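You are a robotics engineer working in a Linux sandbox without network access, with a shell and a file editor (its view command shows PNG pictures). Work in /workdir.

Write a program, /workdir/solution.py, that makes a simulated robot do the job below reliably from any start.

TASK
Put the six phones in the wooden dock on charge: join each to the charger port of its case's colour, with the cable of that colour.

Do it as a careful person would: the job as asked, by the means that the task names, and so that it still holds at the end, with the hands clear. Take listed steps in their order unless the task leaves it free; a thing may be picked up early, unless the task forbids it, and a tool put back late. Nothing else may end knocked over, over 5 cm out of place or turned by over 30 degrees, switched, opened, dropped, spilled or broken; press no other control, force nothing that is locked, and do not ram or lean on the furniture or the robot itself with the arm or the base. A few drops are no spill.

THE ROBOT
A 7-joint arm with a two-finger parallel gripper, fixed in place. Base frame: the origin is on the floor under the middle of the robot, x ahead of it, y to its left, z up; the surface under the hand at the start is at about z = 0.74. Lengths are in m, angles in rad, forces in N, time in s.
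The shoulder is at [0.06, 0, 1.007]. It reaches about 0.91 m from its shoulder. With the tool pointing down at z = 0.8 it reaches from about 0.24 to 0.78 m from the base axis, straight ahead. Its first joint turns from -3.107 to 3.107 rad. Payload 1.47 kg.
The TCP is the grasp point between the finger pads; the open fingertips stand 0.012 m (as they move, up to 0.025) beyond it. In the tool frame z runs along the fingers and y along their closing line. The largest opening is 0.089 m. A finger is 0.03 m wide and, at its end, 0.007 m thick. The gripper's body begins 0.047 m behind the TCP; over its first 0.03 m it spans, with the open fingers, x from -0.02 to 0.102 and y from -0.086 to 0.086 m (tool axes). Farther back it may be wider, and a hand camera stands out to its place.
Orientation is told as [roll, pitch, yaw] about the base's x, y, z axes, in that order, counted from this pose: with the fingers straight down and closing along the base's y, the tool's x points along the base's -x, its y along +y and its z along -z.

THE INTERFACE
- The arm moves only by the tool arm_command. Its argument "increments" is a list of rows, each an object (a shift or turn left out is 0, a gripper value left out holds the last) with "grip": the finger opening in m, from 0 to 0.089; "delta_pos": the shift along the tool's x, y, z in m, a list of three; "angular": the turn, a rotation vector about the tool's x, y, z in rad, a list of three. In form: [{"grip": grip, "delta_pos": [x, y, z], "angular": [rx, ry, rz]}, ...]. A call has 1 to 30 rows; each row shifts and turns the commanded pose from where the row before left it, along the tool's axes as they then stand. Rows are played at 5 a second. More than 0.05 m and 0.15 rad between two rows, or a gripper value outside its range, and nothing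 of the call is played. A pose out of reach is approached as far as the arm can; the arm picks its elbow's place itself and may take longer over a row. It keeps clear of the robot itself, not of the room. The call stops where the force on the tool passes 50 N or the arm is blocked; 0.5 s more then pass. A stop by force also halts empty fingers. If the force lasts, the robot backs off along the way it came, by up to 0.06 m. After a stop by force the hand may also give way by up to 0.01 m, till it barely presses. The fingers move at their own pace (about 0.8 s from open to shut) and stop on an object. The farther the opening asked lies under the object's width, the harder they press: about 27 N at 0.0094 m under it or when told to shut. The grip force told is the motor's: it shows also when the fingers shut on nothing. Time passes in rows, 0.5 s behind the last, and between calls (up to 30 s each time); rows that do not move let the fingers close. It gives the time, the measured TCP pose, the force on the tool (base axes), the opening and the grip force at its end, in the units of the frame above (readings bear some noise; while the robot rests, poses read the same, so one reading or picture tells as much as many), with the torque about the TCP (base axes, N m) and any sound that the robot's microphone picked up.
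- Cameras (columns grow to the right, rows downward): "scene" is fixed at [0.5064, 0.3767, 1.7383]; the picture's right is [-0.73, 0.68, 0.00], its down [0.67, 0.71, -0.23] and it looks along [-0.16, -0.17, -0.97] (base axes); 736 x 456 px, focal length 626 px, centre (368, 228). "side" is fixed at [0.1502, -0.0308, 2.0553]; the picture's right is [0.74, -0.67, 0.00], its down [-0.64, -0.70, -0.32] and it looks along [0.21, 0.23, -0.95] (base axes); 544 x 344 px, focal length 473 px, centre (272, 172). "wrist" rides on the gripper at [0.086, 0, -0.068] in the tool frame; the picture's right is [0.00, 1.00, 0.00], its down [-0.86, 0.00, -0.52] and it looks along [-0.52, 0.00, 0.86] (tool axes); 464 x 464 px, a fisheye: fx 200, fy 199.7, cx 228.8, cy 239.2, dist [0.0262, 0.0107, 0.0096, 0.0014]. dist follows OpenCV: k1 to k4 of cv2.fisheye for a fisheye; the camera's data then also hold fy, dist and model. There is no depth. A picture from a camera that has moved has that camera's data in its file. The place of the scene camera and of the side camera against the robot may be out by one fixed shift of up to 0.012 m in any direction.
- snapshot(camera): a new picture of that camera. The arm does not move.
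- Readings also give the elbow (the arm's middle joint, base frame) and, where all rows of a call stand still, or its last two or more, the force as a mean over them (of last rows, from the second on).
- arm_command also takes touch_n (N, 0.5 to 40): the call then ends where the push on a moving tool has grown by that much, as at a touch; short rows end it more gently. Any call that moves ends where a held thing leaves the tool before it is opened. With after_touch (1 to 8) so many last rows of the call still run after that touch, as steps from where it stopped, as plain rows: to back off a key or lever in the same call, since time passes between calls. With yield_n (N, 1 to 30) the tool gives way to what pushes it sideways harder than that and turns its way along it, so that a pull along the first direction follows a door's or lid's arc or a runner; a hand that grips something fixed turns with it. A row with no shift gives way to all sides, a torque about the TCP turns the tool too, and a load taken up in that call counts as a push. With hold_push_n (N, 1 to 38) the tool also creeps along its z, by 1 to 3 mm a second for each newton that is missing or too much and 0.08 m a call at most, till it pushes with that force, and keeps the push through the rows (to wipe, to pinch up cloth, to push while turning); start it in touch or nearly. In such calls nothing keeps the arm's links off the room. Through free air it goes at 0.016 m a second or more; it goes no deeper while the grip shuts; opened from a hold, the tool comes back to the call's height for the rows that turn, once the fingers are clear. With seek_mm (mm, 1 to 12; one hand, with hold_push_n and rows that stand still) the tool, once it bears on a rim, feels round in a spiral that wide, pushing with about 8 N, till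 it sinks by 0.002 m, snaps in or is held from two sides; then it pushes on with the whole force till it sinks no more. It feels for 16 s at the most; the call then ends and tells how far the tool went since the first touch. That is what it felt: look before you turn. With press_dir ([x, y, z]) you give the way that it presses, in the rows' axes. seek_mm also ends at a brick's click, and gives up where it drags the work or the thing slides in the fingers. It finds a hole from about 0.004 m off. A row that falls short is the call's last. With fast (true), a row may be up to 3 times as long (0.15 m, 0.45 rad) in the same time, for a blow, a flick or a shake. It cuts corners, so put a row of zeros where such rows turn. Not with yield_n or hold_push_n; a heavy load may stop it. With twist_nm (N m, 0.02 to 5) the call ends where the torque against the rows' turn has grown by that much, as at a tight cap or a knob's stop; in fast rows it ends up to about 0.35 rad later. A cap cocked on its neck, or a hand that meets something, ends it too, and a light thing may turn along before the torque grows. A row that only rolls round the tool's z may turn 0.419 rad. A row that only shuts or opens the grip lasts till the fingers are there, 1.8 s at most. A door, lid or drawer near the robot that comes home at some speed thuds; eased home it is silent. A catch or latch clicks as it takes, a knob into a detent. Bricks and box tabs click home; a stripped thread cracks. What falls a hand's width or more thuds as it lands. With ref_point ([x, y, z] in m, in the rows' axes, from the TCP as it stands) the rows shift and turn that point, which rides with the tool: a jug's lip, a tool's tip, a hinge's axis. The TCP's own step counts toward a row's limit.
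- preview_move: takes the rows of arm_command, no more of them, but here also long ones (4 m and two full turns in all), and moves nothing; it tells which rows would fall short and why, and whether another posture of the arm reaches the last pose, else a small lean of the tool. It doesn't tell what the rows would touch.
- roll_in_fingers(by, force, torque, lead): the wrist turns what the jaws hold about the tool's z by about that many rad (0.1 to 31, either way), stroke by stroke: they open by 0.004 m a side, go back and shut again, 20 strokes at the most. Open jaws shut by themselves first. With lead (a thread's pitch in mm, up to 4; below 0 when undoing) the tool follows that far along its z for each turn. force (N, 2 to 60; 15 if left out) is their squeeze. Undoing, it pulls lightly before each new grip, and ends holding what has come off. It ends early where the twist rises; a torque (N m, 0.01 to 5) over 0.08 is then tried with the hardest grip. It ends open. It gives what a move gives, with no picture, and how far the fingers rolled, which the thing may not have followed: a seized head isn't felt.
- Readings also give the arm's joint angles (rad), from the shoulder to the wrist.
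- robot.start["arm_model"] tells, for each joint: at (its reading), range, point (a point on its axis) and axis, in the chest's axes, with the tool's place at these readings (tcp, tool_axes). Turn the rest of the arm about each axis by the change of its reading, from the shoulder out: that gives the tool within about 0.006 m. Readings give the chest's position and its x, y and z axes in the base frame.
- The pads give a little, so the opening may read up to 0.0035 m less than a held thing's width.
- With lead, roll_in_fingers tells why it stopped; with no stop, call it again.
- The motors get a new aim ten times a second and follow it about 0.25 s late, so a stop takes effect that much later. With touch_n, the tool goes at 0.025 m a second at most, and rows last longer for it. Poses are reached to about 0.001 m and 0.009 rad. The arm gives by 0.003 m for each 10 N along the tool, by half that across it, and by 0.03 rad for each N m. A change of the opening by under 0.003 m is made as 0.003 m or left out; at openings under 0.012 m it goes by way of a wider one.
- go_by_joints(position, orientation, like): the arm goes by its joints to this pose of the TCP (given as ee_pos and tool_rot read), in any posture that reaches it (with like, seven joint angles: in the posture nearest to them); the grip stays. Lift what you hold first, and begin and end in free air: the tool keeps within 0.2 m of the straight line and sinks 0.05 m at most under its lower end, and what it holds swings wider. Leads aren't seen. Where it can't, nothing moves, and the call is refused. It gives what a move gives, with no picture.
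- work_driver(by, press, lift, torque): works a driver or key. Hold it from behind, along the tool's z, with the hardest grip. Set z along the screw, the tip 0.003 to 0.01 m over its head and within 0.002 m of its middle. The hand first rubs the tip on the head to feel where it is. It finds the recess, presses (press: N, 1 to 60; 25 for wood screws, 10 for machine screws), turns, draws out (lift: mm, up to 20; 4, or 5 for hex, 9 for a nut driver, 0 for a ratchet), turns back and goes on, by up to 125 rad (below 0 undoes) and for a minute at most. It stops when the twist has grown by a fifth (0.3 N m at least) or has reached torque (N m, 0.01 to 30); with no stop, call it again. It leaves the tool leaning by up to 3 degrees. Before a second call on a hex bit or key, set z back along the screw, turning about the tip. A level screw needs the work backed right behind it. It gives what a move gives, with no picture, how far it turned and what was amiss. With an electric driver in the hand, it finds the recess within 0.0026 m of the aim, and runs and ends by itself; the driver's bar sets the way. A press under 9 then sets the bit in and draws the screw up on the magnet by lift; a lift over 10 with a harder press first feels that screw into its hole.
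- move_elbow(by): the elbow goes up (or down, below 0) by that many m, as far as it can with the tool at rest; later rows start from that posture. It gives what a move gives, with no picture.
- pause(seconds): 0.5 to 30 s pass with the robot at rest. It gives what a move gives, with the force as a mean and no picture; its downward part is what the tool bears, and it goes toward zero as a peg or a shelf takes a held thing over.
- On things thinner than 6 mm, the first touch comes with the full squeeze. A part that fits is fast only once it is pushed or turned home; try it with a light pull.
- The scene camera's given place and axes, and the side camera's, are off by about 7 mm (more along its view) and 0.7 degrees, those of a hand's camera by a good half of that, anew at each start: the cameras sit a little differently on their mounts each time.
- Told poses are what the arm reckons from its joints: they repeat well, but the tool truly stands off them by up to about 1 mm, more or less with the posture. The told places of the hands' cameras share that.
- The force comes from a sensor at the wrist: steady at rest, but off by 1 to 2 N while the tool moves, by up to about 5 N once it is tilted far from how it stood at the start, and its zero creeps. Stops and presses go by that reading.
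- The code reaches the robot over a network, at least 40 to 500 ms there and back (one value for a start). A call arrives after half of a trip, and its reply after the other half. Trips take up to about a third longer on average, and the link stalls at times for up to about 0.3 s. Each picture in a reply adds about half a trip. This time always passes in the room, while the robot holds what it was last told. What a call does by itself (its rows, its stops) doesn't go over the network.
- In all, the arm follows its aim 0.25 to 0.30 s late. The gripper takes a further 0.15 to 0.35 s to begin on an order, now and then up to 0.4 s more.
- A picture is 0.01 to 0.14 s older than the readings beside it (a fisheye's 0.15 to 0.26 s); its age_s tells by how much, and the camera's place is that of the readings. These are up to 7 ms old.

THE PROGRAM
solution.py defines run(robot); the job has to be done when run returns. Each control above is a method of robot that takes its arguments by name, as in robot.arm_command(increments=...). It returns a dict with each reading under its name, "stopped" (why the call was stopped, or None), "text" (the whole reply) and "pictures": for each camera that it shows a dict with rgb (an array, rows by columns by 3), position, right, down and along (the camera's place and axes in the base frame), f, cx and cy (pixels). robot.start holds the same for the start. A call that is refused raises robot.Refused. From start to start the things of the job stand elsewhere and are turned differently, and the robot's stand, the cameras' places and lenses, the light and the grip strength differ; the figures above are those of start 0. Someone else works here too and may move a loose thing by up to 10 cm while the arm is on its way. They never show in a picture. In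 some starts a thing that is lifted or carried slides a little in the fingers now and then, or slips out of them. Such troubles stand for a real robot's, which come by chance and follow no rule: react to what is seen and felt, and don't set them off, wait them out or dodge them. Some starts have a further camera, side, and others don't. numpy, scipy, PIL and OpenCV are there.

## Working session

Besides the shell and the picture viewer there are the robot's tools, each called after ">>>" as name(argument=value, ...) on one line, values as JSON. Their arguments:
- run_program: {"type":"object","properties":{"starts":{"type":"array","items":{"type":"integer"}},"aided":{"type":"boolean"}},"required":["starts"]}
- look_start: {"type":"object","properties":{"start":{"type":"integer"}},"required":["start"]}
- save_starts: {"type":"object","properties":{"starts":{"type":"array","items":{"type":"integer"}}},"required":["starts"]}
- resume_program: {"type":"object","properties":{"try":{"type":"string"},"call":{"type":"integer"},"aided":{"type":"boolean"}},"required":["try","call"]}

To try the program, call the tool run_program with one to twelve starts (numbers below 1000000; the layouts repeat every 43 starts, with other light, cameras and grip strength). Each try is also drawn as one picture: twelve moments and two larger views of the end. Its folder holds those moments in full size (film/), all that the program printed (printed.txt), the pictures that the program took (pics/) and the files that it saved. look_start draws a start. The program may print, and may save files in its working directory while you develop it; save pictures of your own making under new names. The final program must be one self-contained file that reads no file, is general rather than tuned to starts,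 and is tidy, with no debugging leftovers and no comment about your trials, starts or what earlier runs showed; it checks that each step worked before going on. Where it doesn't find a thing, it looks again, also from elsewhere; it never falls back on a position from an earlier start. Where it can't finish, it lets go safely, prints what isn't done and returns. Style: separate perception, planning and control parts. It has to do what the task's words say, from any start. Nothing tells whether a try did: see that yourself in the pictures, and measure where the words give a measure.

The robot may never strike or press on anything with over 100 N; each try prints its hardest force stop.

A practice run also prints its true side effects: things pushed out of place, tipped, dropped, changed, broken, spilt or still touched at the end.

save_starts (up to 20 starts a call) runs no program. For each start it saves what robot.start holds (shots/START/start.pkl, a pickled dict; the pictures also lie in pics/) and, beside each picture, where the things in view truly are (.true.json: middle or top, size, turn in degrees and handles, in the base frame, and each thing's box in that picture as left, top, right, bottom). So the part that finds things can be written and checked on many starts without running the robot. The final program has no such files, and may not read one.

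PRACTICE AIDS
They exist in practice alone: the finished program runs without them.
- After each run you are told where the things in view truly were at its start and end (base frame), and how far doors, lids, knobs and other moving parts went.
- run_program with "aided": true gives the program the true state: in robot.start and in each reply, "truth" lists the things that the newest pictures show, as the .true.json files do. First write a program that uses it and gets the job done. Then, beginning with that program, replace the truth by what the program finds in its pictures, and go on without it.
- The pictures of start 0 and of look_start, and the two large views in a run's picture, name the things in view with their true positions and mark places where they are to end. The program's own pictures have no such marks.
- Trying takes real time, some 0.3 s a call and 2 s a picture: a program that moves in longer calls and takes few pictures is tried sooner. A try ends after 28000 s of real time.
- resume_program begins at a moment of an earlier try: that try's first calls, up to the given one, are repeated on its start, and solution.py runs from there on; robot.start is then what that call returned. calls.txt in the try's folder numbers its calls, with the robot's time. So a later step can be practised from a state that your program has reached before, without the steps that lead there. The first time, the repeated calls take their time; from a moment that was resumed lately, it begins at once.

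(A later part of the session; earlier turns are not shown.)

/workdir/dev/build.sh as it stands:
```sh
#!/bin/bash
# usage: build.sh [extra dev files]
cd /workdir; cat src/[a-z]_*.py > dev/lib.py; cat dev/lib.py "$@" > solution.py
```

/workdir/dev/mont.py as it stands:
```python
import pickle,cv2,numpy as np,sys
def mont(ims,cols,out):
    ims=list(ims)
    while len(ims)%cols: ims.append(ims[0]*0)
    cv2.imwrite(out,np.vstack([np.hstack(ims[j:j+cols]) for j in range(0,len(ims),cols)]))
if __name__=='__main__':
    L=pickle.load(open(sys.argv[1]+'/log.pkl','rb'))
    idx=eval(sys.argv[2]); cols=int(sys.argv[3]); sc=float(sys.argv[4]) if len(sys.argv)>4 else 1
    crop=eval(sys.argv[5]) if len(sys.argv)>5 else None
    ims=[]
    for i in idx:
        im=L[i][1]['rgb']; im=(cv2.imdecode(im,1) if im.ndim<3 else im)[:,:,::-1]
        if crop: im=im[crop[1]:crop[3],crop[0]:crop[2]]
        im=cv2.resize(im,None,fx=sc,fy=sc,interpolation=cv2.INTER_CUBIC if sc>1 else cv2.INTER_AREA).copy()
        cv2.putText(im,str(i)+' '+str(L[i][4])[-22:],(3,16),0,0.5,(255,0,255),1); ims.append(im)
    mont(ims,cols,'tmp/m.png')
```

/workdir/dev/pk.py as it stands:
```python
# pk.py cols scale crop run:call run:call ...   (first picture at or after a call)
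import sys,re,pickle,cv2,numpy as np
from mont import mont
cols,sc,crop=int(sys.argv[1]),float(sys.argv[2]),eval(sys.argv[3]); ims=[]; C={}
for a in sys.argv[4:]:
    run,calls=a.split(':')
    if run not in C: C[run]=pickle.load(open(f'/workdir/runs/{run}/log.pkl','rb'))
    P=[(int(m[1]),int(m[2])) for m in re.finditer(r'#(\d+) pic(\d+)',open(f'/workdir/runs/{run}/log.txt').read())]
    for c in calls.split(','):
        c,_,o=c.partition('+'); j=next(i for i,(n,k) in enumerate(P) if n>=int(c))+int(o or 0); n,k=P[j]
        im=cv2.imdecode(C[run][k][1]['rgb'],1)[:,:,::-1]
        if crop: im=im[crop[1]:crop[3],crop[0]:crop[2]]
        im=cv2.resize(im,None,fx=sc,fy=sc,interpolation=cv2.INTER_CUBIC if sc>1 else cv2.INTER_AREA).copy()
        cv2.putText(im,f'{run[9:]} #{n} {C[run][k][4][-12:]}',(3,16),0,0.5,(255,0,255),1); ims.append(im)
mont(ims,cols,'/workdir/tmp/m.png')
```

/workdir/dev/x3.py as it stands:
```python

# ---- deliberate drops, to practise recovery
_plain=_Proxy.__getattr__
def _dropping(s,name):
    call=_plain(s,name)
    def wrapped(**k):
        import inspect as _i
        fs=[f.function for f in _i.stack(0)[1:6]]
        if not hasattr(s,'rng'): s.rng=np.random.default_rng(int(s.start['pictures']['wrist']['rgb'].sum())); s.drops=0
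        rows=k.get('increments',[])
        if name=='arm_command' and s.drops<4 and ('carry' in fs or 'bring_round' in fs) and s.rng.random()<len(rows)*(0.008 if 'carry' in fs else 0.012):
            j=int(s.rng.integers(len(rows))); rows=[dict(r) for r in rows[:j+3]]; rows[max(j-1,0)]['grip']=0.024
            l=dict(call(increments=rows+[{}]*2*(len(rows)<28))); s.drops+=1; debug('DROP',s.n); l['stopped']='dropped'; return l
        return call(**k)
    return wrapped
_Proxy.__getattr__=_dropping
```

>>> run_program(starts=[15,16,17,18,19,20,21,22], aided=true)

```text
start 15: the program crashed; ended at 4 s after 2 calls; force stops 0; side effects: none; picture: runs/018_start15/film.png
truly, at the start (base frame, m): green usb cable middle [0.309, 0.317, 0.742]; green wide plug middle [0.306, 0.401, 0.744], turned -13.0 degrees; green narrow plug middle [0.349, 0.391, 0.744], turned -13.0 degrees; black usb cable middle [0.249, 0.246, 0.743]; black wide plug middle [0.304, 0.308, 0.745], turned -57.0 degrees; black narrow plug middle [0.329, 0.271, 0.744], turned -57.0 degrees; red usb cable middle [0.39, 0.221, 0.742]; red wide plug middle [0.404, 0.303, 0.744], turned -25.0 degrees; red narrow plug middle [0.443, 0.285, 0.744], turned -25.0 degrees; white usb cable middle [0.493, 0.113, 0.742]; white wide plug middle [0.491, 0.196, 0.744], turned -14.0 degrees; white narrow plug middle [0.534, 0.186, 0.744], turned -14.0 degrees; yellow usb cable middle [0.497, -0.006, 0.742]; yellow wide plug middle [0.526, 0.072, 0.744], turned -36.0 degrees; yellow narrow plug middle [0.562, 0.047, 0.744], turned -36.0 degrees; blue usb cable middle [0.699, -0.019, 0.742]
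truly, at the end (base frame, m): green usb cable middle [0.309, 0.317, 0.742]; green wide plug middle [0.306, 0.401, 0.744], turned -13.0 degrees; green narrow plug middle [0.349, 0.391, 0.744], turned -13.0 degrees; black usb cable middle [0.249, 0.246, 0.743]; black wide plug middle [0.304, 0.308, 0.745], turned -57.0 degrees; black narrow plug middle [0.329, 0.271, 0.744], turned -57.0 degrees; red usb cable middle [0.39, 0.221, 0.742]; red wide plug middle [0.404, 0.303, 0.744], turned -25.0 degrees; red narrow plug middle [0.443, 0.285, 0.744], turned -25.0 degrees; white usb cable middle [0.493, 0.113, 0.742]; white wide plug middle [0.491, 0.196, 0.744], turned -14.0 degrees; white narrow plug middle [0.534, 0.186, 0.744], turned -14.0 degrees; yellow usb cable middle [0.497, -0.006, 0.742]; yellow wide plug middle [0.526, 0.072, 0.744], turned -36.0 degrees; yellow narrow plug middle [0.562, 0.047, 0.744], turned -36.0 degrees; blue usb cable middle [0.699, -0.019, 0.742]
Traceback (most recent call last):
  File "solution.py", line 1463, in run
    try: (globals().get('experiment') or _run)(P)
         ~~~~~~~~~~~~~~~~~~~~~~~~~~~~~~~~~~~~~^^^
  File "solution.py", line 1431, in run
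    trouble = job.work()
  File "solution.py", line 1413, in work
    if not self.locate_dock():
           ~~~~~~~~~~~~~~~~^^
  File "solution.py", line 1108, in locate_dock
    overview = self.view_from(ahead)
  File "solution.py", line 1094, in view_from
    self.arm.move(leaned(self.dock @ hand), rest=3, grip=grip)
    ~~~~~~~~~~~~~^^^^^^^^^^^^^^^^^^^^^^^^^^^^^^^^^^^^^^^^^^^^^
  File "solution.py", line 1032, in move
    return self.play(itertools.chain(*legs), **options)
           ~~~~~~~~~^^^^^^^^^^^^^^^^^^^^^^^^^^^^^^^^^^^
  File "solution.py", line 1011, in play
    self.reading = self.robot.arm_command(increments=rows, **options)
                   ~~~~~~~~~~~~~~~~~~~~~~^^^^^^^^^^^^^^^^^^^^^^^^^^^^
  File "solution.py", line 1477, in wrapped
    if name=='arm_command' and s.drops<4 and ('carry' in fs or 'bring_round' in fs) and s.rng.random()<len(rows)*(0.008 if 'carry' in fs else 0.012):
                               ^^^^^^^^^
TypeError: '<' not supported between instances of 'function' and 'int'

start 16: the program crashed; ended at 4 s after 2 calls; force stops 0; side effects: none; picture: runs/018_start16/film.png
truly, at the start (base frame, m): green usb cable middle [0.145, 0.499, 0.742]; green wide plug middle [0.217, 0.541, 0.744], turned -75.0 degrees; green narrow plug middle [0.229, 0.498, 0.744], turned -75.0 degrees; black usb cable middle [0.24, 0.329, 0.742]; black wide plug middle [0.272, 0.406, 0.744], turned -38.0 degrees; black narrow plug middle [0.307, 0.379, 0.744], turned -38.0 degrees; red usb cable middle [0.39, 0.303, 0.742]; red wide plug middle [0.404, 0.386, 0.744], turned -25.0 degrees; red narrow plug middle [0.444, 0.368, 0.744], turned -25.0 degrees; white usb cable middle [0.424, 0.189, 0.742]; white wide plug middle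 [0.425, 0.273, 0.744], turned -16.0 degrees; white narrow plug middle [0.466, 0.26, 0.744], turned -16.0 degrees; yellow usb cable middle [0.461, 0.143, 0.744]; yellow wide plug middle [0.497, 0.217, 0.745], turned -42.0 degrees; yellow narrow plug middle [0.532, 0.19, 0.744], turned -43.0 degrees; blue usb cable middle [0.559, 0.118, 0.742]
truly, at the end (base frame, m): green usb cable middle [0.145, 0.499, 0.742]; green wide plug middle [0.217, 0.541, 0.744], turned -75.0 degrees; green narrow plug middle [0.229, 0.498, 0.744], turned -75.0 degrees; black usb cable middle [0.24, 0.329, 0.742]; black wide plug middle [0.272, 0.406, 0.744], turned -38.0 degrees; black narrow plug middle [0.307, 0.379, 0.744], turned -38.0 degrees; red usb cable middle [0.39, 0.303, 0.742]; red wide plug middle [0.404, 0.386, 0.744], turned -25.0 degrees; red narrow plug middle [0.444, 0.368, 0.744], turned -25.0 degrees; white usb cable middle [0.424, 0.189, 0.742]; white wide plug middle [0.425, 0.273, 0.744], turned -16.0 degrees; white narrow plug middle [0.466, 0.26, 0.744], turned -16.0 degrees; yellow usb cable middle [0.461, 0.143, 0.744]; yellow wide plug middle [0.497, 0.217, 0.745], turned -42.0 degrees; yellow narrow plug middle [0.532, 0.19, 0.744], turned -43.0 degrees; blue usb cable middle [0.559, 0.118, 0.742]
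Traceback (most recent call last):
  File "solution.py", line 1463, in run
    try: (globals().get('experiment') or _run)(P)
         ~~~~~~~~~~~~~~~~~~~~~~~~~~~~~~~~~~~~~^^^
  File "solution.py", line 1431, in run
    trouble = job.work()
  File "solution.py", line 1413, in work
    if not self.locate_dock():
           ~~~~~~~~~~~~~~~~^^
  File "solution.py", line 1108, in locate_dock
    overview = self.view_from(ahead)
  File "solution.py", line 1094, in view_from
    self.arm.move(leaned(self.dock @ hand), rest=3, grip=grip)
    ~~~~~~~~~~~~~^^^^^^^^^^^^^^^^^^^^^^^^^^^^^^^^^^^^^^^^^^^^^
  File "solution.py", line 1032, in move
    return self.play(itertools.chain(*legs), **options)
           ~~~~~~~~~^^^^^^^^^^^^^^^^^^^^^^^^^^^^^^^^^^^
  File "solution.py", line 1011, in play
    self.reading = self.robot.arm_command(increments=rows, **options)
                   ~~~~~~~~~~~~~~~~~~~~~~^^^^^^^^^^^^^^^^^^^^^^^^^^^^
  File "solution.py", line 1477, in wrapped
    if name=='arm_command' and s.drops<4 and ('carry' in fs or 'bring_round' in fs) and s.rng.random()<len(rows)*(0.008 if 'carry' in fs else 0.012):
                               ^^^^^^^^^
TypeError: '<' not supported between instances of 'function' and 'int'

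start 17: the program crashed; ended at 3 s after 2 calls; force stops 0; side effects: none; picture: runs/018_start17/film.png
truly, at the start (base frame, m): green usb cable middle [0.155, 0.515, 0.742]; green wide plug middle [0.203, 0.583, 0.744], turned -50.0 degrees; green narrow plug middle [0.231, 0.549, 0.744], turned -50.0 degrees; black usb cable middle [0.232, 0.373, 0.743]; black wide plug middle [0.286, 0.437, 0.745], turned -56.0 degrees; black narrow plug middle [0.311, 0.401, 0.744], turned -56.0 degrees; red usb cable middle [0.299, 0.436, 0.742]; red wide plug middle [0.37, 0.481, 0.744], turned -74.0 degrees; red narrow plug middle [0.383, 0.439, 0.744], turned -74.0 degrees; white usb cable middle [0.4, 0.356, 0.742]; white wide plug middle [0.473, 0.397, 0.744], turned -76.0 degrees; white narrow plug middle [0.484, 0.354, 0.744], turned -76.0 degrees; yellow usb cable middle [0.417, 0.235, 0.742]; yellow wide plug middle [0.491, 0.274, 0.744], turned -77.0 degrees; yellow narrow plug middle [0.501, 0.231, 0.744], turned -77.0 degrees; blue usb cable middle [0.599, 0.184, 0.742]
truly, at the end (base frame, m): green usb cable middle [0.155, 0.515, 0.742]; green wide plug middle [0.203, 0.583, 0.744], turned -50.0 degrees; green narrow plug middle [0.231, 0.549, 0.744], turned -50.0 degrees; black usb cable middle [0.232, 0.373, 0.743]; black wide plug middle [0.286, 0.437, 0.745], turned -56.0 degrees; black narrow plug middle [0.311, 0.401, 0.744], turned -56.0 degrees; red usb cable middle [0.299, 0.436, 0.742]; red wide plug middle [0.37, 0.481, 0.744], turned -74.0 degrees; red narrow plug middle [0.383, 0.439, 0.744], turned -74.0 degrees; white usb cable middle [0.4, 0.356, 0.742]; white wide plug middle [0.473, 0.397, 0.744], turned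 -76.0 degrees; white narrow plug middle [0.484, 0.354, 0.744], turned -76.0 degrees; yellow usb cable middle [0.417, 0.235, 0.742]; yellow wide plug middle [0.491, 0.274, 0.744], turned -77.0 degrees; yellow narrow plug middle [0.501, 0.231, 0.744], turned -77.0 degrees; blue usb cable middle [0.599, 0.184, 0.742]
Traceback (most recent call last):
  File "solution.py", line 1463, in run
    try: (globals().get('experiment') or _run)(P)
         ~~~~~~~~~~~~~~~~~~~~~~~~~~~~~~~~~~~~~^^^
  File "solution.py", line 1431, in run
    trouble = job.work()
  File "solution.py", line 1413, in work
    if not self.locate_dock():
           ~~~~~~~~~~~~~~~~^^
  File "solution.py", line 1108, in locate_dock
    overview = self.view_from(ahead)
  File "solution.py", line 1094, in view_from
    self.arm.move(leaned(self.dock @ hand), rest=3, grip=grip)
    ~~~~~~~~~~~~~^^^^^^^^^^^^^^^^^^^^^^^^^^^^^^^^^^^^^^^^^^^^^
  File "solution.py", line 1032, in move
    return self.play(itertools.chain(*legs), **options)
           ~~~~~~~~~^^^^^^^^^^^^^^^^^^^^^^^^^^^^^^^^^^^
  File "solution.py", line 1011, in play
    self.reading = self.robot.arm_command(increments=rows, **options)
                   ~~~~~~~~~~~~~~~~~~~~~~^^^^^^^^^^^^^^^^^^^^^^^^^^^^
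  File "solution.py", line 1477, in wrapped
    if name=='arm_command' and s.drops<4 and ('carry' in fs or 'bring_round' in fs) and s.rng.random()<len(rows)*(0.008 if 'carry' in fs else 0.012):
                               ^^^^^^^^^
TypeError: '<' not supported between instances of 'function' and 'int'

start 18: the program crashed; ended at 4 s after 2 calls; force stops 0; side effects: none; picture: runs/018_start18/film.png
truly, at the start (base frame, m): green usb cable middle [0.316, 0.19, 0.742]; green wide plug middle [0.396, 0.169, 0.744], turned -120.0 degrees; green narrow plug middle [0.374, 0.13, 0.744], turned -120.0 degrees; black usb cable middle [0.301, 0.012, 0.742]; black wide plug middle [0.361, 0.069, 0.744], turned -62.0 degrees; black narrow plug middle [0.382, 0.031, 0.744], turned -62.0 degrees; red usb cable middle [0.41, 0.029, 0.742]; red wide plug middle [0.48, 0.073, 0.744], turned -108.0 degrees; red narrow plug middle [0.467, 0.031, 0.744], turned -108.0 degrees; white usb cable middle [0.393, -0.175, 0.742]; white wide plug middle [0.45, -0.118, 0.744], turned -55.0 degrees; white narrow plug middle [0.476, -0.154, 0.744], turned -55.0 degrees; yellow usb cable middle [0.349, -0.249, 0.742]; yellow wide plug middle [0.417, -0.2, 0.744], turned -70.0 degrees; yellow narrow plug middle [0.432, -0.241, 0.744], turned -70.0 degrees; blue usb cable middle [0.395, -0.382, 0.742]
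truly, at the end (base frame, m): green usb cable middle [0.316, 0.19, 0.742]; green wide plug middle [0.396, 0.169, 0.744], turned -120.0 degrees; green narrow plug middle [0.374, 0.13, 0.744], turned -120.0 degrees; black usb cable middle [0.301, 0.012, 0.742]; black wide plug middle [0.361, 0.069, 0.744], turned -62.0 degrees; black narrow plug middle [0.382, 0.031, 0.744], turned -62.0 degrees; red usb cable middle [0.41, 0.029, 0.742]; red wide plug middle [0.48, 0.073, 0.744], turned -108.0 degrees; red narrow plug middle [0.467, 0.031, 0.744], turned -108.0 degrees; white usb cable middle [0.393, -0.175, 0.742]; white wide plug middle [0.45, -0.118, 0.744], turned -55.0 degrees; white narrow plug middle [0.476, -0.154, 0.744], turned -55.0 degrees; yellow usb cable middle [0.349, -0.249, 0.742]; yellow wide plug middle [0.417, -0.2, 0.744], turned -70.0 degrees; yellow narrow plug middle [0.432, -0.241, 0.744], turned -70.0 degrees; blue usb cable middle [0.395, -0.382, 0.742]
Traceback (most recent call last):
  File "solution.py", line 1463, in run
    try: (globals().get('experiment') or _run)(P)
         ~~~~~~~~~~~~~~~~~~~~~~~~~~~~~~~~~~~~~^^^
  File "solution.py", line 1431, in run
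    trouble = job.work()
  File "solution.py", line 1413, in work
    if not self.locate_dock():
           ~~~~~~~~~~~~~~~~^^
  File "solution.py", line 1108, in locate_dock
    overview = self.view_from(ahead)
  File "solution.py", line 1094, in view_from
    self.arm.move(leaned(self.dock @ hand), rest=3, grip=grip)
    ~~~~~~~~~~~~~^^^^^^^^^^^^^^^^^^^^^^^^^^^^^^^^^^^^^^^^^^^^^
  File "solution.py", line 1032, in move
    return self.play(itertools.chain(*legs), **options)
           ~~~~~~~~~^^^^^^^^^^^^^^^^^^^^^^^^^^^^^^^^^^^
  File "solution.py", line 1011, in play
    self.reading = self.robot.arm_command(increments=rows, **options)
                   ~~~~~~~~~~~~~~~~~~~~~~^^^^^^^^^^^^^^^^^^^^^^^^^^^^
  File "solution.py", line 1477, in wrapped
    if name=='arm_command' and s.drops<4 and ('carry' in fs or 'bring_round' in fs) and s.rng.random()<len(rows)*(0.008 if 'carry' in fs else 0.012):
                               ^^^^^^^^^
TypeError: '<' not supported between instances of 'function' and 'int'

start 19: the program crashed; ended at 4 s after 2 calls; force stops 0; side effects: none; picture: runs/018_start19/film.png
truly, at the start (base frame, m): green usb cable middle [0.166, 0.432, 0.742]; green wide plug middle [0.24, 0.471, 0.744], turned -78.0 degrees; green narrow plug middle [0.25, 0.428, 0.744], turned -78.0 degrees; black usb cable middle [0.27, 0.359, 0.742]; black wide plug middle [0.33, 0.417, 0.744], turned -61.0 degrees; black narrow plug middle [0.351, 0.379, 0.744], turned -61.0 degrees; red usb cable middle [0.353, 0.223, 0.742]; red wide plug middle [0.375, 0.304, 0.744], turned -31.0 degrees; red narrow plug middle [0.413, 0.281, 0.744], turned -31.0 degrees; white usb cable middle [0.457, 0.171, 0.742]; white wide plug middle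 [0.495, 0.245, 0.744], turned -43.0 degrees; white narrow plug middle [0.527, 0.215, 0.744], turned -43.0 degrees; yellow usb cable middle [0.52, 0.095, 0.742]; yellow wide plug middle [0.542, 0.176, 0.744], turned -30.0 degrees; yellow narrow plug middle [0.58, 0.154, 0.744], turned -30.0 degrees; blue usb cable middle [0.559, 0.01, 0.742]
truly, at the end (base frame, m): green usb cable middle [0.166, 0.432, 0.742]; green wide plug middle [0.24, 0.471, 0.744], turned -78.0 degrees; green narrow plug middle [0.25, 0.428, 0.744], turned -78.0 degrees; black usb cable middle [0.27, 0.359, 0.742]; black wide plug middle [0.33, 0.417, 0.744], turned -61.0 degrees; black narrow plug middle [0.351, 0.379, 0.744], turned -61.0 degrees; red usb cable middle [0.353, 0.223, 0.742]; red wide plug middle [0.375, 0.304, 0.744], turned -31.0 degrees; red narrow plug middle [0.413, 0.281, 0.744], turned -31.0 degrees; white usb cable middle [0.457, 0.171, 0.742]; white wide plug middle [0.495, 0.245, 0.744], turned -43.0 degrees; white narrow plug middle [0.527, 0.215, 0.744], turned -43.0 degrees; yellow usb cable middle [0.52, 0.095, 0.742]; yellow wide plug middle [0.542, 0.176, 0.744], turned -30.0 degrees; yellow narrow plug middle [0.58, 0.154, 0.744], turned -30.0 degrees; blue usb cable middle [0.559, 0.01, 0.742]
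Traceback (most recent call last):
  File "solution.py", line 1463, in run
    try: (globals().get('experiment') or _run)(P)
         ~~~~~~~~~~~~~~~~~~~~~~~~~~~~~~~~~~~~~^^^
  File "solution.py", line 1431, in run
    trouble = job.work()
  File "solution.py", line 1413, in work
    if not self.locate_dock():
           ~~~~~~~~~~~~~~~~^^
  File "solution.py", line 1108, in locate_dock
    overview = self.view_from(ahead)
  File "solution.py", line 1094, in view_from
    self.arm.move(leaned(self.dock @ hand), rest=3, grip=grip)
    ~~~~~~~~~~~~~^^^^^^^^^^^^^^^^^^^^^^^^^^^^^^^^^^^^^^^^^^^^^
  File "solution.py", line 1032, in move
    return self.play(itertools.chain(*legs), **options)
           ~~~~~~~~~^^^^^^^^^^^^^^^^^^^^^^^^^^^^^^^^^^^
  File "solution.py", line 1011, in play
    self.reading = self.robot.arm_command(increments=rows, **options)
                   ~~~~~~~~~~~~~~~~~~~~~~^^^^^^^^^^^^^^^^^^^^^^^^^^^^
  File "solution.py", line 1477, in wrapped
    if name=='arm_command' and s.drops<4 and ('carry' in fs or 'bring_round' in fs) and s.rng.random()<len(rows)*(0.008 if 'carry' in fs else 0.012):
                               ^^^^^^^^^
TypeError: '<' not supported between instances of 'function' and 'int'

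start 20: the program crashed; ended at 4 s after 2 calls; force stops 0; side effects: none; picture: runs/018_start20/film.png
truly, at the start (base frame, m): green usb cable middle [0.251, 0.412, 0.742]; green wide plug middle [0.326, 0.45, 0.744], turned -78.0 degrees; green narrow plug middle [0.335, 0.407, 0.744], turned -78.0 degrees; black usb cable middle [0.295, 0.219, 0.742]; black wide plug middle [0.345, 0.286, 0.744], turned -53.0 degrees; black narrow plug middle [0.372, 0.251, 0.744], turned -53.0 degrees; red usb cable middle [0.455, 0.228, 0.742]; red wide plug middle [0.471, 0.31, 0.744], turned -27.0 degrees; red narrow plug middle [0.51, 0.29, 0.744], turned -27.0 degrees; white usb cable middle [0.487, 0.139, 0.742]; white wide plug middle [0.529, 0.211, 0.744], turned -46.0 degrees; white narrow plug middle [0.56, 0.179, 0.744], turned -46.0 degrees; yellow usb cable middle [0.526, 0.08, 0.742]; yellow wide plug middle [0.579, 0.145, 0.744], turned -54.0 degrees; yellow narrow plug middle [0.605, 0.109, 0.744], turned -54.0 degrees; blue usb cable middle [0.613, 0.051, 0.742]
truly, at the end (base frame, m): green usb cable middle [0.251, 0.412, 0.742]; green wide plug middle [0.326, 0.45, 0.744], turned -78.0 degrees; green narrow plug middle [0.335, 0.407, 0.744], turned -78.0 degrees; black usb cable middle [0.295, 0.219, 0.742]; black wide plug middle [0.345, 0.286, 0.744], turned -53.0 degrees; black narrow plug middle [0.372, 0.251, 0.744], turned -53.0 degrees; red usb cable middle [0.455, 0.228, 0.742]; red wide plug middle [0.471, 0.31, 0.744], turned -27.0 degrees; red narrow plug middle [0.51, 0.29, 0.744], turned -27.0 degrees; white usb cable middle [0.487, 0.139, 0.742]; white wide plug middle [0.529, 0.211, 0.744], turned -46.0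 degrees; white narrow plug middle [0.56, 0.179, 0.744], turned -46.0 degrees; yellow usb cable middle [0.526, 0.08, 0.742]; yellow wide plug middle [0.579, 0.145, 0.744], turned -54.0 degrees; yellow narrow plug middle [0.605, 0.109, 0.744], turned -54.0 degrees; blue usb cable middle [0.613, 0.051, 0.742]
Traceback (most recent call last):
  File "solution.py", line 1463, in run
    try: (globals().get('experiment') or _run)(P)
         ~~~~~~~~~~~~~~~~~~~~~~~~~~~~~~~~~~~~~^^^
  File "solution.py", line 1431, in run
    trouble = job.work()
  File "solution.py", line 1413, in work
    if not self.locate_dock():
           ~~~~~~~~~~~~~~~~^^
  File "solution.py", line 1108, in locate_dock
    overview = self.view_from(ahead)
  File "solution.py", line 1094, in view_from
    self.arm.move(leaned(self.dock @ hand), rest=3, grip=grip)
    ~~~~~~~~~~~~~^^^^^^^^^^^^^^^^^^^^^^^^^^^^^^^^^^^^^^^^^^^^^
  File "solution.py", line 1032, in move
    return self.play(itertools.chain(*legs), **options)
           ~~~~~~~~~^^^^^^^^^^^^^^^^^^^^^^^^^^^^^^^^^^^
  File "solution.py", line 1011, in play
    self.reading = self.robot.arm_command(increments=rows, **options)
                   ~~~~~~~~~~~~~~~~~~~~~~^^^^^^^^^^^^^^^^^^^^^^^^^^^^
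  File "solution.py", line 1477, in wrapped
    if name=='arm_command' and s.drops<4 and ('carry' in fs or 'bring_round' in fs) and s.rng.random()<len(rows)*(0.008 if 'carry' in fs else 0.012):
                               ^^^^^^^^^
TypeError: '<' not supported between instances of 'function' and 'int'

start 21: the program crashed; ended at 4 s after 2 calls; force stops 0; side effects: none; picture: runs/018_start21/film.png
truly, at the start (base frame, m): green usb cable middle [0.185, 0.44, 0.744]; green wide plug middle [0.213, 0.518, 0.744], turned -35.0 degrees; green narrow plug middle [0.249, 0.495, 0.745], turned -34.0 degrees; black usb cable middle [0.219, 0.418, 0.742]; black wide plug middle [0.289, 0.466, 0.744], turned -70.0 degrees; black narrow plug middle [0.301, 0.423, 0.744], turned -70.0 degrees; red usb cable middle [0.214, 0.302, 0.742]; red wide plug middle [0.275, 0.359, 0.744], turned -62.0 degrees; red narrow plug middle [0.295, 0.321, 0.744], turned -62.0 degrees; white usb cable middle [0.323, 0.3, 0.742]; white wide plug middle [0.381, 0.361, 0.744], turned -62.0 degrees; white narrow plug middle [0.402, 0.323, 0.744], turned -62.0 degrees; yellow usb cable middle [0.462, 0.174, 0.742]; yellow wide plug middle [0.495, 0.251, 0.744], turned -39.0 degrees; yellow narrow plug middle [0.53, 0.223, 0.744], turned -39.0 degrees; blue usb cable middle [0.567, 0.056, 0.742]
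truly, at the end (base frame, m): green usb cable middle [0.185, 0.44, 0.744]; green wide plug middle [0.213, 0.518, 0.744], turned -35.0 degrees; green narrow plug middle [0.249, 0.495, 0.745], turned -34.0 degrees; black usb cable middle [0.219, 0.418, 0.742]; black wide plug middle [0.289, 0.466, 0.744], turned -70.0 degrees; black narrow plug middle [0.301, 0.423, 0.744], turned -70.0 degrees; red usb cable middle [0.214, 0.302, 0.742]; red wide plug middle [0.275, 0.359, 0.744], turned -62.0 degrees; red narrow plug middle [0.295, 0.321, 0.744], turned -62.0 degrees; white usb cable middle [0.323, 0.3, 0.742]; white wide plug middle [0.381, 0.361, 0.744], turned -62.0 degrees; white narrow plug middle [0.402, 0.323, 0.744], turned -62.0 degrees; yellow usb cable middle [0.462, 0.174, 0.742]; yellow wide plug middle [0.495, 0.251, 0.744], turned -39.0 degrees; yellow narrow plug middle [0.53, 0.223, 0.744], turned -39.0 degrees; blue usb cable middle [0.567, 0.056, 0.742]
Traceback (most recent call last):
  File "solution.py", line 1463, in run
    try: (globals().get('experiment') or _run)(P)
         ~~~~~~~~~~~~~~~~~~~~~~~~~~~~~~~~~~~~~^^^
  File "solution.py", line 1431, in run
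    trouble = job.work()
  File "solution.py", line 1413, in work
    if not self.locate_dock():
           ~~~~~~~~~~~~~~~~^^
  File "solution.py", line 1108, in locate_dock
    overview = self.view_from(ahead)
  File "solution.py", line 1094, in view_from
    self.arm.move(leaned(self.dock @ hand), rest=3, grip=grip)
    ~~~~~~~~~~~~~^^^^^^^^^^^^^^^^^^^^^^^^^^^^^^^^^^^^^^^^^^^^^
  File "solution.py", line 1032, in move
    return self.play(itertools.chain(*legs), **options)
           ~~~~~~~~~^^^^^^^^^^^^^^^^^^^^^^^^^^^^^^^^^^^
  File "solution.py", line 1011, in play
    self.reading = self.robot.arm_command(increments=rows, **options)
                   ~~~~~~~~~~~~~~~~~~~~~~^^^^^^^^^^^^^^^^^^^^^^^^^^^^
  File "solution.py", line 1477, in wrapped
    if name=='arm_command' and s.drops<4 and ('carry' in fs or 'bring_round' in fs) and s.rng.random()<len(rows)*(0.008 if 'carry' in fs else 0.012):
                               ^^^^^^^^^
TypeError: '<' not supported between instances of 'function' and 'int'

start 22: the program crashed; ended at 3 s after 2 calls; force stops 0; side effects: none; picture: runs/018_start22/film.png
truly, at the start (base frame, m): green usb cable middle [0.16, 0.359, 0.742]; green wide plug middle [0.188, 0.438, 0.744], turned -35.0 degrees; green narrow plug middle [0.224, 0.413, 0.744], turned -35.0 degrees; black usb cable middle [0.275, 0.37, 0.742]; black wide plug middle [0.291, 0.452, 0.744], turned -26.0 degrees; black narrow plug middle [0.331, 0.433, 0.744], turned -26.0 degrees; red usb cable middle [0.38, 0.321, 0.742]; red wide plug middle [0.421, 0.394, 0.744], turned -46.0 degrees; red narrow plug middle [0.452, 0.363, 0.744], turned -46.0 degrees; white usb cable middle [0.427, 0.225, 0.742]; white wide plug middle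 [0.456, 0.303, 0.744], turned -36.0 degrees; white narrow plug middle [0.492, 0.277, 0.744], turned -36.0 degrees; yellow usb cable middle [0.473, 0.13, 0.742]; yellow wide plug middle [0.489, 0.213, 0.744], turned -26.0 degrees; yellow narrow plug middle [0.529, 0.194, 0.744], turned -26.0 degrees; blue usb cable middle [0.617, 0.095, 0.742]
truly, at the end (base frame, m): green usb cable middle [0.16, 0.359, 0.742]; green wide plug middle [0.188, 0.438, 0.744], turned -35.0 degrees; green narrow plug middle [0.224, 0.413, 0.744], turned -35.0 degrees; black usb cable middle [0.275, 0.37, 0.742]; black wide plug middle [0.291, 0.452, 0.744], turned -26.0 degrees; black narrow plug middle [0.331, 0.433, 0.744], turned -26.0 degrees; red usb cable middle [0.38, 0.321, 0.742]; red wide plug middle [0.421, 0.394, 0.744], turned -46.0 degrees; red narrow plug middle [0.452, 0.363, 0.744], turned -46.0 degrees; white usb cable middle [0.427, 0.225, 0.742]; white wide plug middle [0.456, 0.303, 0.744], turned -36.0 degrees; white narrow plug middle [0.492, 0.277, 0.744], turned -36.0 degrees; yellow usb cable middle [0.473, 0.13, 0.742]; yellow wide plug middle [0.489, 0.213, 0.744], turned -26.0 degrees; yellow narrow plug middle [0.529, 0.194, 0.744], turned -26.0 degrees; blue usb cable middle [0.617, 0.095, 0.742]
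Traceback (most recent call last):
  File "solution.py", line 1463, in run
    try: (globals().get('experiment') or _run)(P)
         ~~~~~~~~~~~~~~~~~~~~~~~~~~~~~~~~~~~~~^^^
  File "solution.py", line 1431, in run
    trouble = job.work()
  File "solution.py", line 1413, in work
    if not self.locate_dock():
           ~~~~~~~~~~~~~~~~^^
  File "solution.py", line 1108, in locate_dock
    overview = self.view_from(ahead)
  File "solution.py", line 1094, in view_from
    self.arm.move(leaned(self.dock @ hand), rest=3, grip=grip)
    ~~~~~~~~~~~~~^^^^^^^^^^^^^^^^^^^^^^^^^^^^^^^^^^^^^^^^^^^^^
  File "solution.py", line 1032, in move
    return self.play(itertools.chain(*legs), **options)
           ~~~~~~~~~^^^^^^^^^^^^^^^^^^^^^^^^^^^^^^^^^^^
  File "solution.py", line 1011, in play
    self.reading = self.robot.arm_command(increments=rows, **options)
                   ~~~~~~~~~~~~~~~~~~~~~~^^^^^^^^^^^^^^^^^^^^^^^^^^^^
  File "solution.py", line 1477, in wrapped
    if name=='arm_command' and s.drops<4 and ('carry' in fs or 'bring_round' in fs) and s.rng.random()<len(rows)*(0.008 if 'carry' in fs else 0.012):
                               ^^^^^^^^^
TypeError: '<' not supported between instances of 'function' and 'int'
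```

```bash
cd /workdir; rm -rf runs/018_*; sed -i "s/if not hasattr(s,'rng')/if 'rng' not in s.__dict__/" dev/x3.py; bash dev/build.sh dev/wrap.py dev/x3.py
```

```text
(no output)
```

>>> run_program(starts=[15], aided=true)

```text
start 15: the program ran to its end; ended at 1413 s after 977 calls; force stops 0; side effects: none; picture: runs/019_start15/film.png
truly, at the start (base frame, m): green usb cable middle [0.309, 0.317, 0.742]; green wide plug middle [0.306, 0.401, 0.744], turned -13.0 degrees; green narrow plug middle [0.349, 0.391, 0.744], turned -13.0 degrees; black usb cable middle [0.249, 0.246, 0.743]; black wide plug middle [0.304, 0.308, 0.745], turned -57.0 degrees; black narrow plug middle [0.329, 0.271, 0.744], turned -57.0 degrees; red usb cable middle [0.39, 0.221, 0.742]; red wide plug middle [0.404, 0.303, 0.744], turned -25.0 degrees; red narrow plug middle [0.443, 0.285, 0.744], turned -25.0 degrees; white usb cable middle [0.493, 0.113, 0.742]; white wide plug middle [0.491, 0.196, 0.744], turned -14.0 degrees; white narrow plug middle [0.534, 0.186, 0.744], turned -14.0 degrees; yellow usb cable middle [0.497, -0.006, 0.742]; yellow wide plug middle [0.526, 0.072, 0.744], turned -36.0 degrees; yellow narrow plug middle [0.562, 0.047, 0.744], turned -36.0 degrees; blue usb cable middle [0.699, -0.019, 0.742]
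truly, at the end (base frame, m): green usb cable middle [0.462, 0.254, 0.767]; green wide plug middle [0.478, 0.323, 0.762], turned -45.0 degrees; green narrow plug middle [0.532, 0.313, 0.797], turned -45.0 degrees; black usb cable middle [0.471, 0.066, 0.752]; black wide plug middle [0.539, 0.041, 0.745], turned 95.0 degrees; black narrow plug middle [0.558, 0.067, 0.746], turned 77.0 degrees; red usb cable middle [0.335, 0.381, 0.767]; red wide plug middle [0.351, 0.45, 0.762], turned -45.0 degrees; red narrow plug middle [0.405, 0.439, 0.797], turned -45.0 degrees; white usb cable middle [0.351, 0.061, 0.737]; white wide plug middle [0.407, 0.12, 0.745], turned -60.0 degrees; white narrow plug middle [0.417, 0.099, 0.746], turned -41.0 degrees; yellow usb cable middle [0.501, -0.007, 0.742]; yellow wide plug middle [0.529, 0.074, 0.744], turned -35.0 degrees; yellow narrow plug middle [0.572, 0.04, 0.744], turned -39.0 degrees; blue usb cable middle [0.526, 0.19, 0.767]
Not done: these plugs are not in: yellow wide, yellow narrow, white wide, white narrow, black wide, black narrow.
```

```bash
cd /workdir/dev; python sm.py 019_start15
```

```text
== 019_start15
#31 join green w: | w[-81,-4,5] h31 p-0 r6 0.97 <thud> DROP(#46 z[-73, -30, 356])
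#58 join white w: | w[-94,-280,7] h32 p-1 r9 0.98 <thud> DROP(#75 z[24, -364, 265])
#87 park blue w: | w[-47,-514,6] h36 p1 r13 0.97
#122 join black w: | w[-121,-63,7] h-20 p3 r18 0.97 <thud> DROP(#138 z[-75, -454, 357])
#150 join red w: | w[-81,-142,6] h20 p1 r8 0.98 <thud> DROP(#164 z[-74, -129, 356])
#176 join yellow w: | w[-158,-392,6] h11 p0 r12 0.85 T(take) !take failed 0.0255
#199 join black w: | w[-160,-413,8] h10 p7 r-1 0.61
#214 park white n: | n[-55,-336,7] h-45 p5 r-6 0.98 T(lay_down)
#248 join blue w: | w[-175,-499,6] h-5 p-0 r9 0.98 H10/8.1 | n[-27,-316,6] h0 p6 r-5 0.98 H8/5.2
#323 join green w: | w[-137,34,6] h-29 p-2 r9 0.98 H8/7.6 | n[-30,-231,5] h-3 p5 r-1 0.98 H8/5.2
#393 join yellow w: | w[-158,-391,6] h12 p-0 r12 0.85 T(take) !take failed 0.0265
#416 park black n: | w[-147,-412,10] h-33 p-23 r1 0.69 | w[-157,-413,7] h10 p7 r-3 0.62
#435 join white w: | w[-205,-275,8] h-16 p-2 r-12 0.84 T(take) !take failed 0.0265
#461 join white w: | w[-205,-275,8] h-15 p-2 r-12 0.85 T(take) !take failed 0.026
#485 join black w: | w[-158,-412,8] h8 p8 r-1 0.62
#500 park white n: | w[-210,-294,7] h3 p-4 r87 0.81 | w[-205,-275,8] h-16 p-5 r-12 0.88
#519 park black n: | w[-146,-413,9] h-33 p-21 r-1 0.69 | w[-158,-413,8] h5 p15 r-2 0.63
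#538 join white w: | w[-205,-275,8] h-16 p-4 r-11 0.87 T(take) !take failed 0.0255
#563 park red w: | w[-77,-29,6] h-5 p3 r6 0.98 T(lay_down)
#597 join red w: | w[-121,13,6] h-6 p2 r7 0.98 H12/8.2 | n[-28,-46,5] h-1 p4 r0 0.98 H8/5.2
#671 park yellow n: | n[-149,-436,5] h11 p1 r8 0.87 T(take) !take failed 0.0215
#694 join yellow w: | w[-158,-391,6] h12 p-1 r12 0.85 T(take) !take failed 0.0255
#717 join black w: | w[-157,-412,7] h9 p7 r-3 0.62
#732 park white n: | n[-212,-295,8] h3 p-5 r6 0.84 T(take) !take failed 0.022
#756 park black n: | w[-149,-413,7] h-6 p14 r-10 0.72 | w[-169,-419,8] h-142 p-6 r2 0.59
#775 park black n: | w[-150,-413,8] h-1 p18 r-4 0.74 | w[-174,-413,8] h175 p-5 r6 0.63
#794 join white w: | w[-206,-274,7] h-15 p-4 r-10 0.92 T(take) !take failed 0.026
#818 park white n: | n[-213,-295,8] h3 p-5 r5 0.86 T(take) !take failed 0.0215
#842 park white n: | n[-213,-295,7] h3 p-6 r3 0.89 T(take) !take failed 0.0215
#866 park yellow n: | n[-149,-437,6] h10 p2 r9 0.9 T(take) !take failed 0.0208
#889 join yellow w: | w[-158,-391,5] h12 p-1 r11 0.83 T(take) !take failed 0.0253
#913 park yellow n: | n[-148,-443,6] h8 p2 r5 0.94 T(take) !take failed 0.022
#939 park yellow n: | n[-147,-446,5] h7 p3 r4 0.97 T(take) !take failed 0.022 seat(black w -3.0 -0.03) seat(black n 16.5 0.19) seat(white w 9.5 -0.09) seat(white n 21.0 -0.08) seat(yellow w -3.0 -0.0) seat(yellow n -3.0 0.01)
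```

```bash
cd /workdir/dev; python pk.py 4 0.85 None 019_start15:168+0,168+1,168+2,168+3,177+0,177+1,436+0,436+1,950+0,950+1,950+2,950+3
```

```text
(no output)
```

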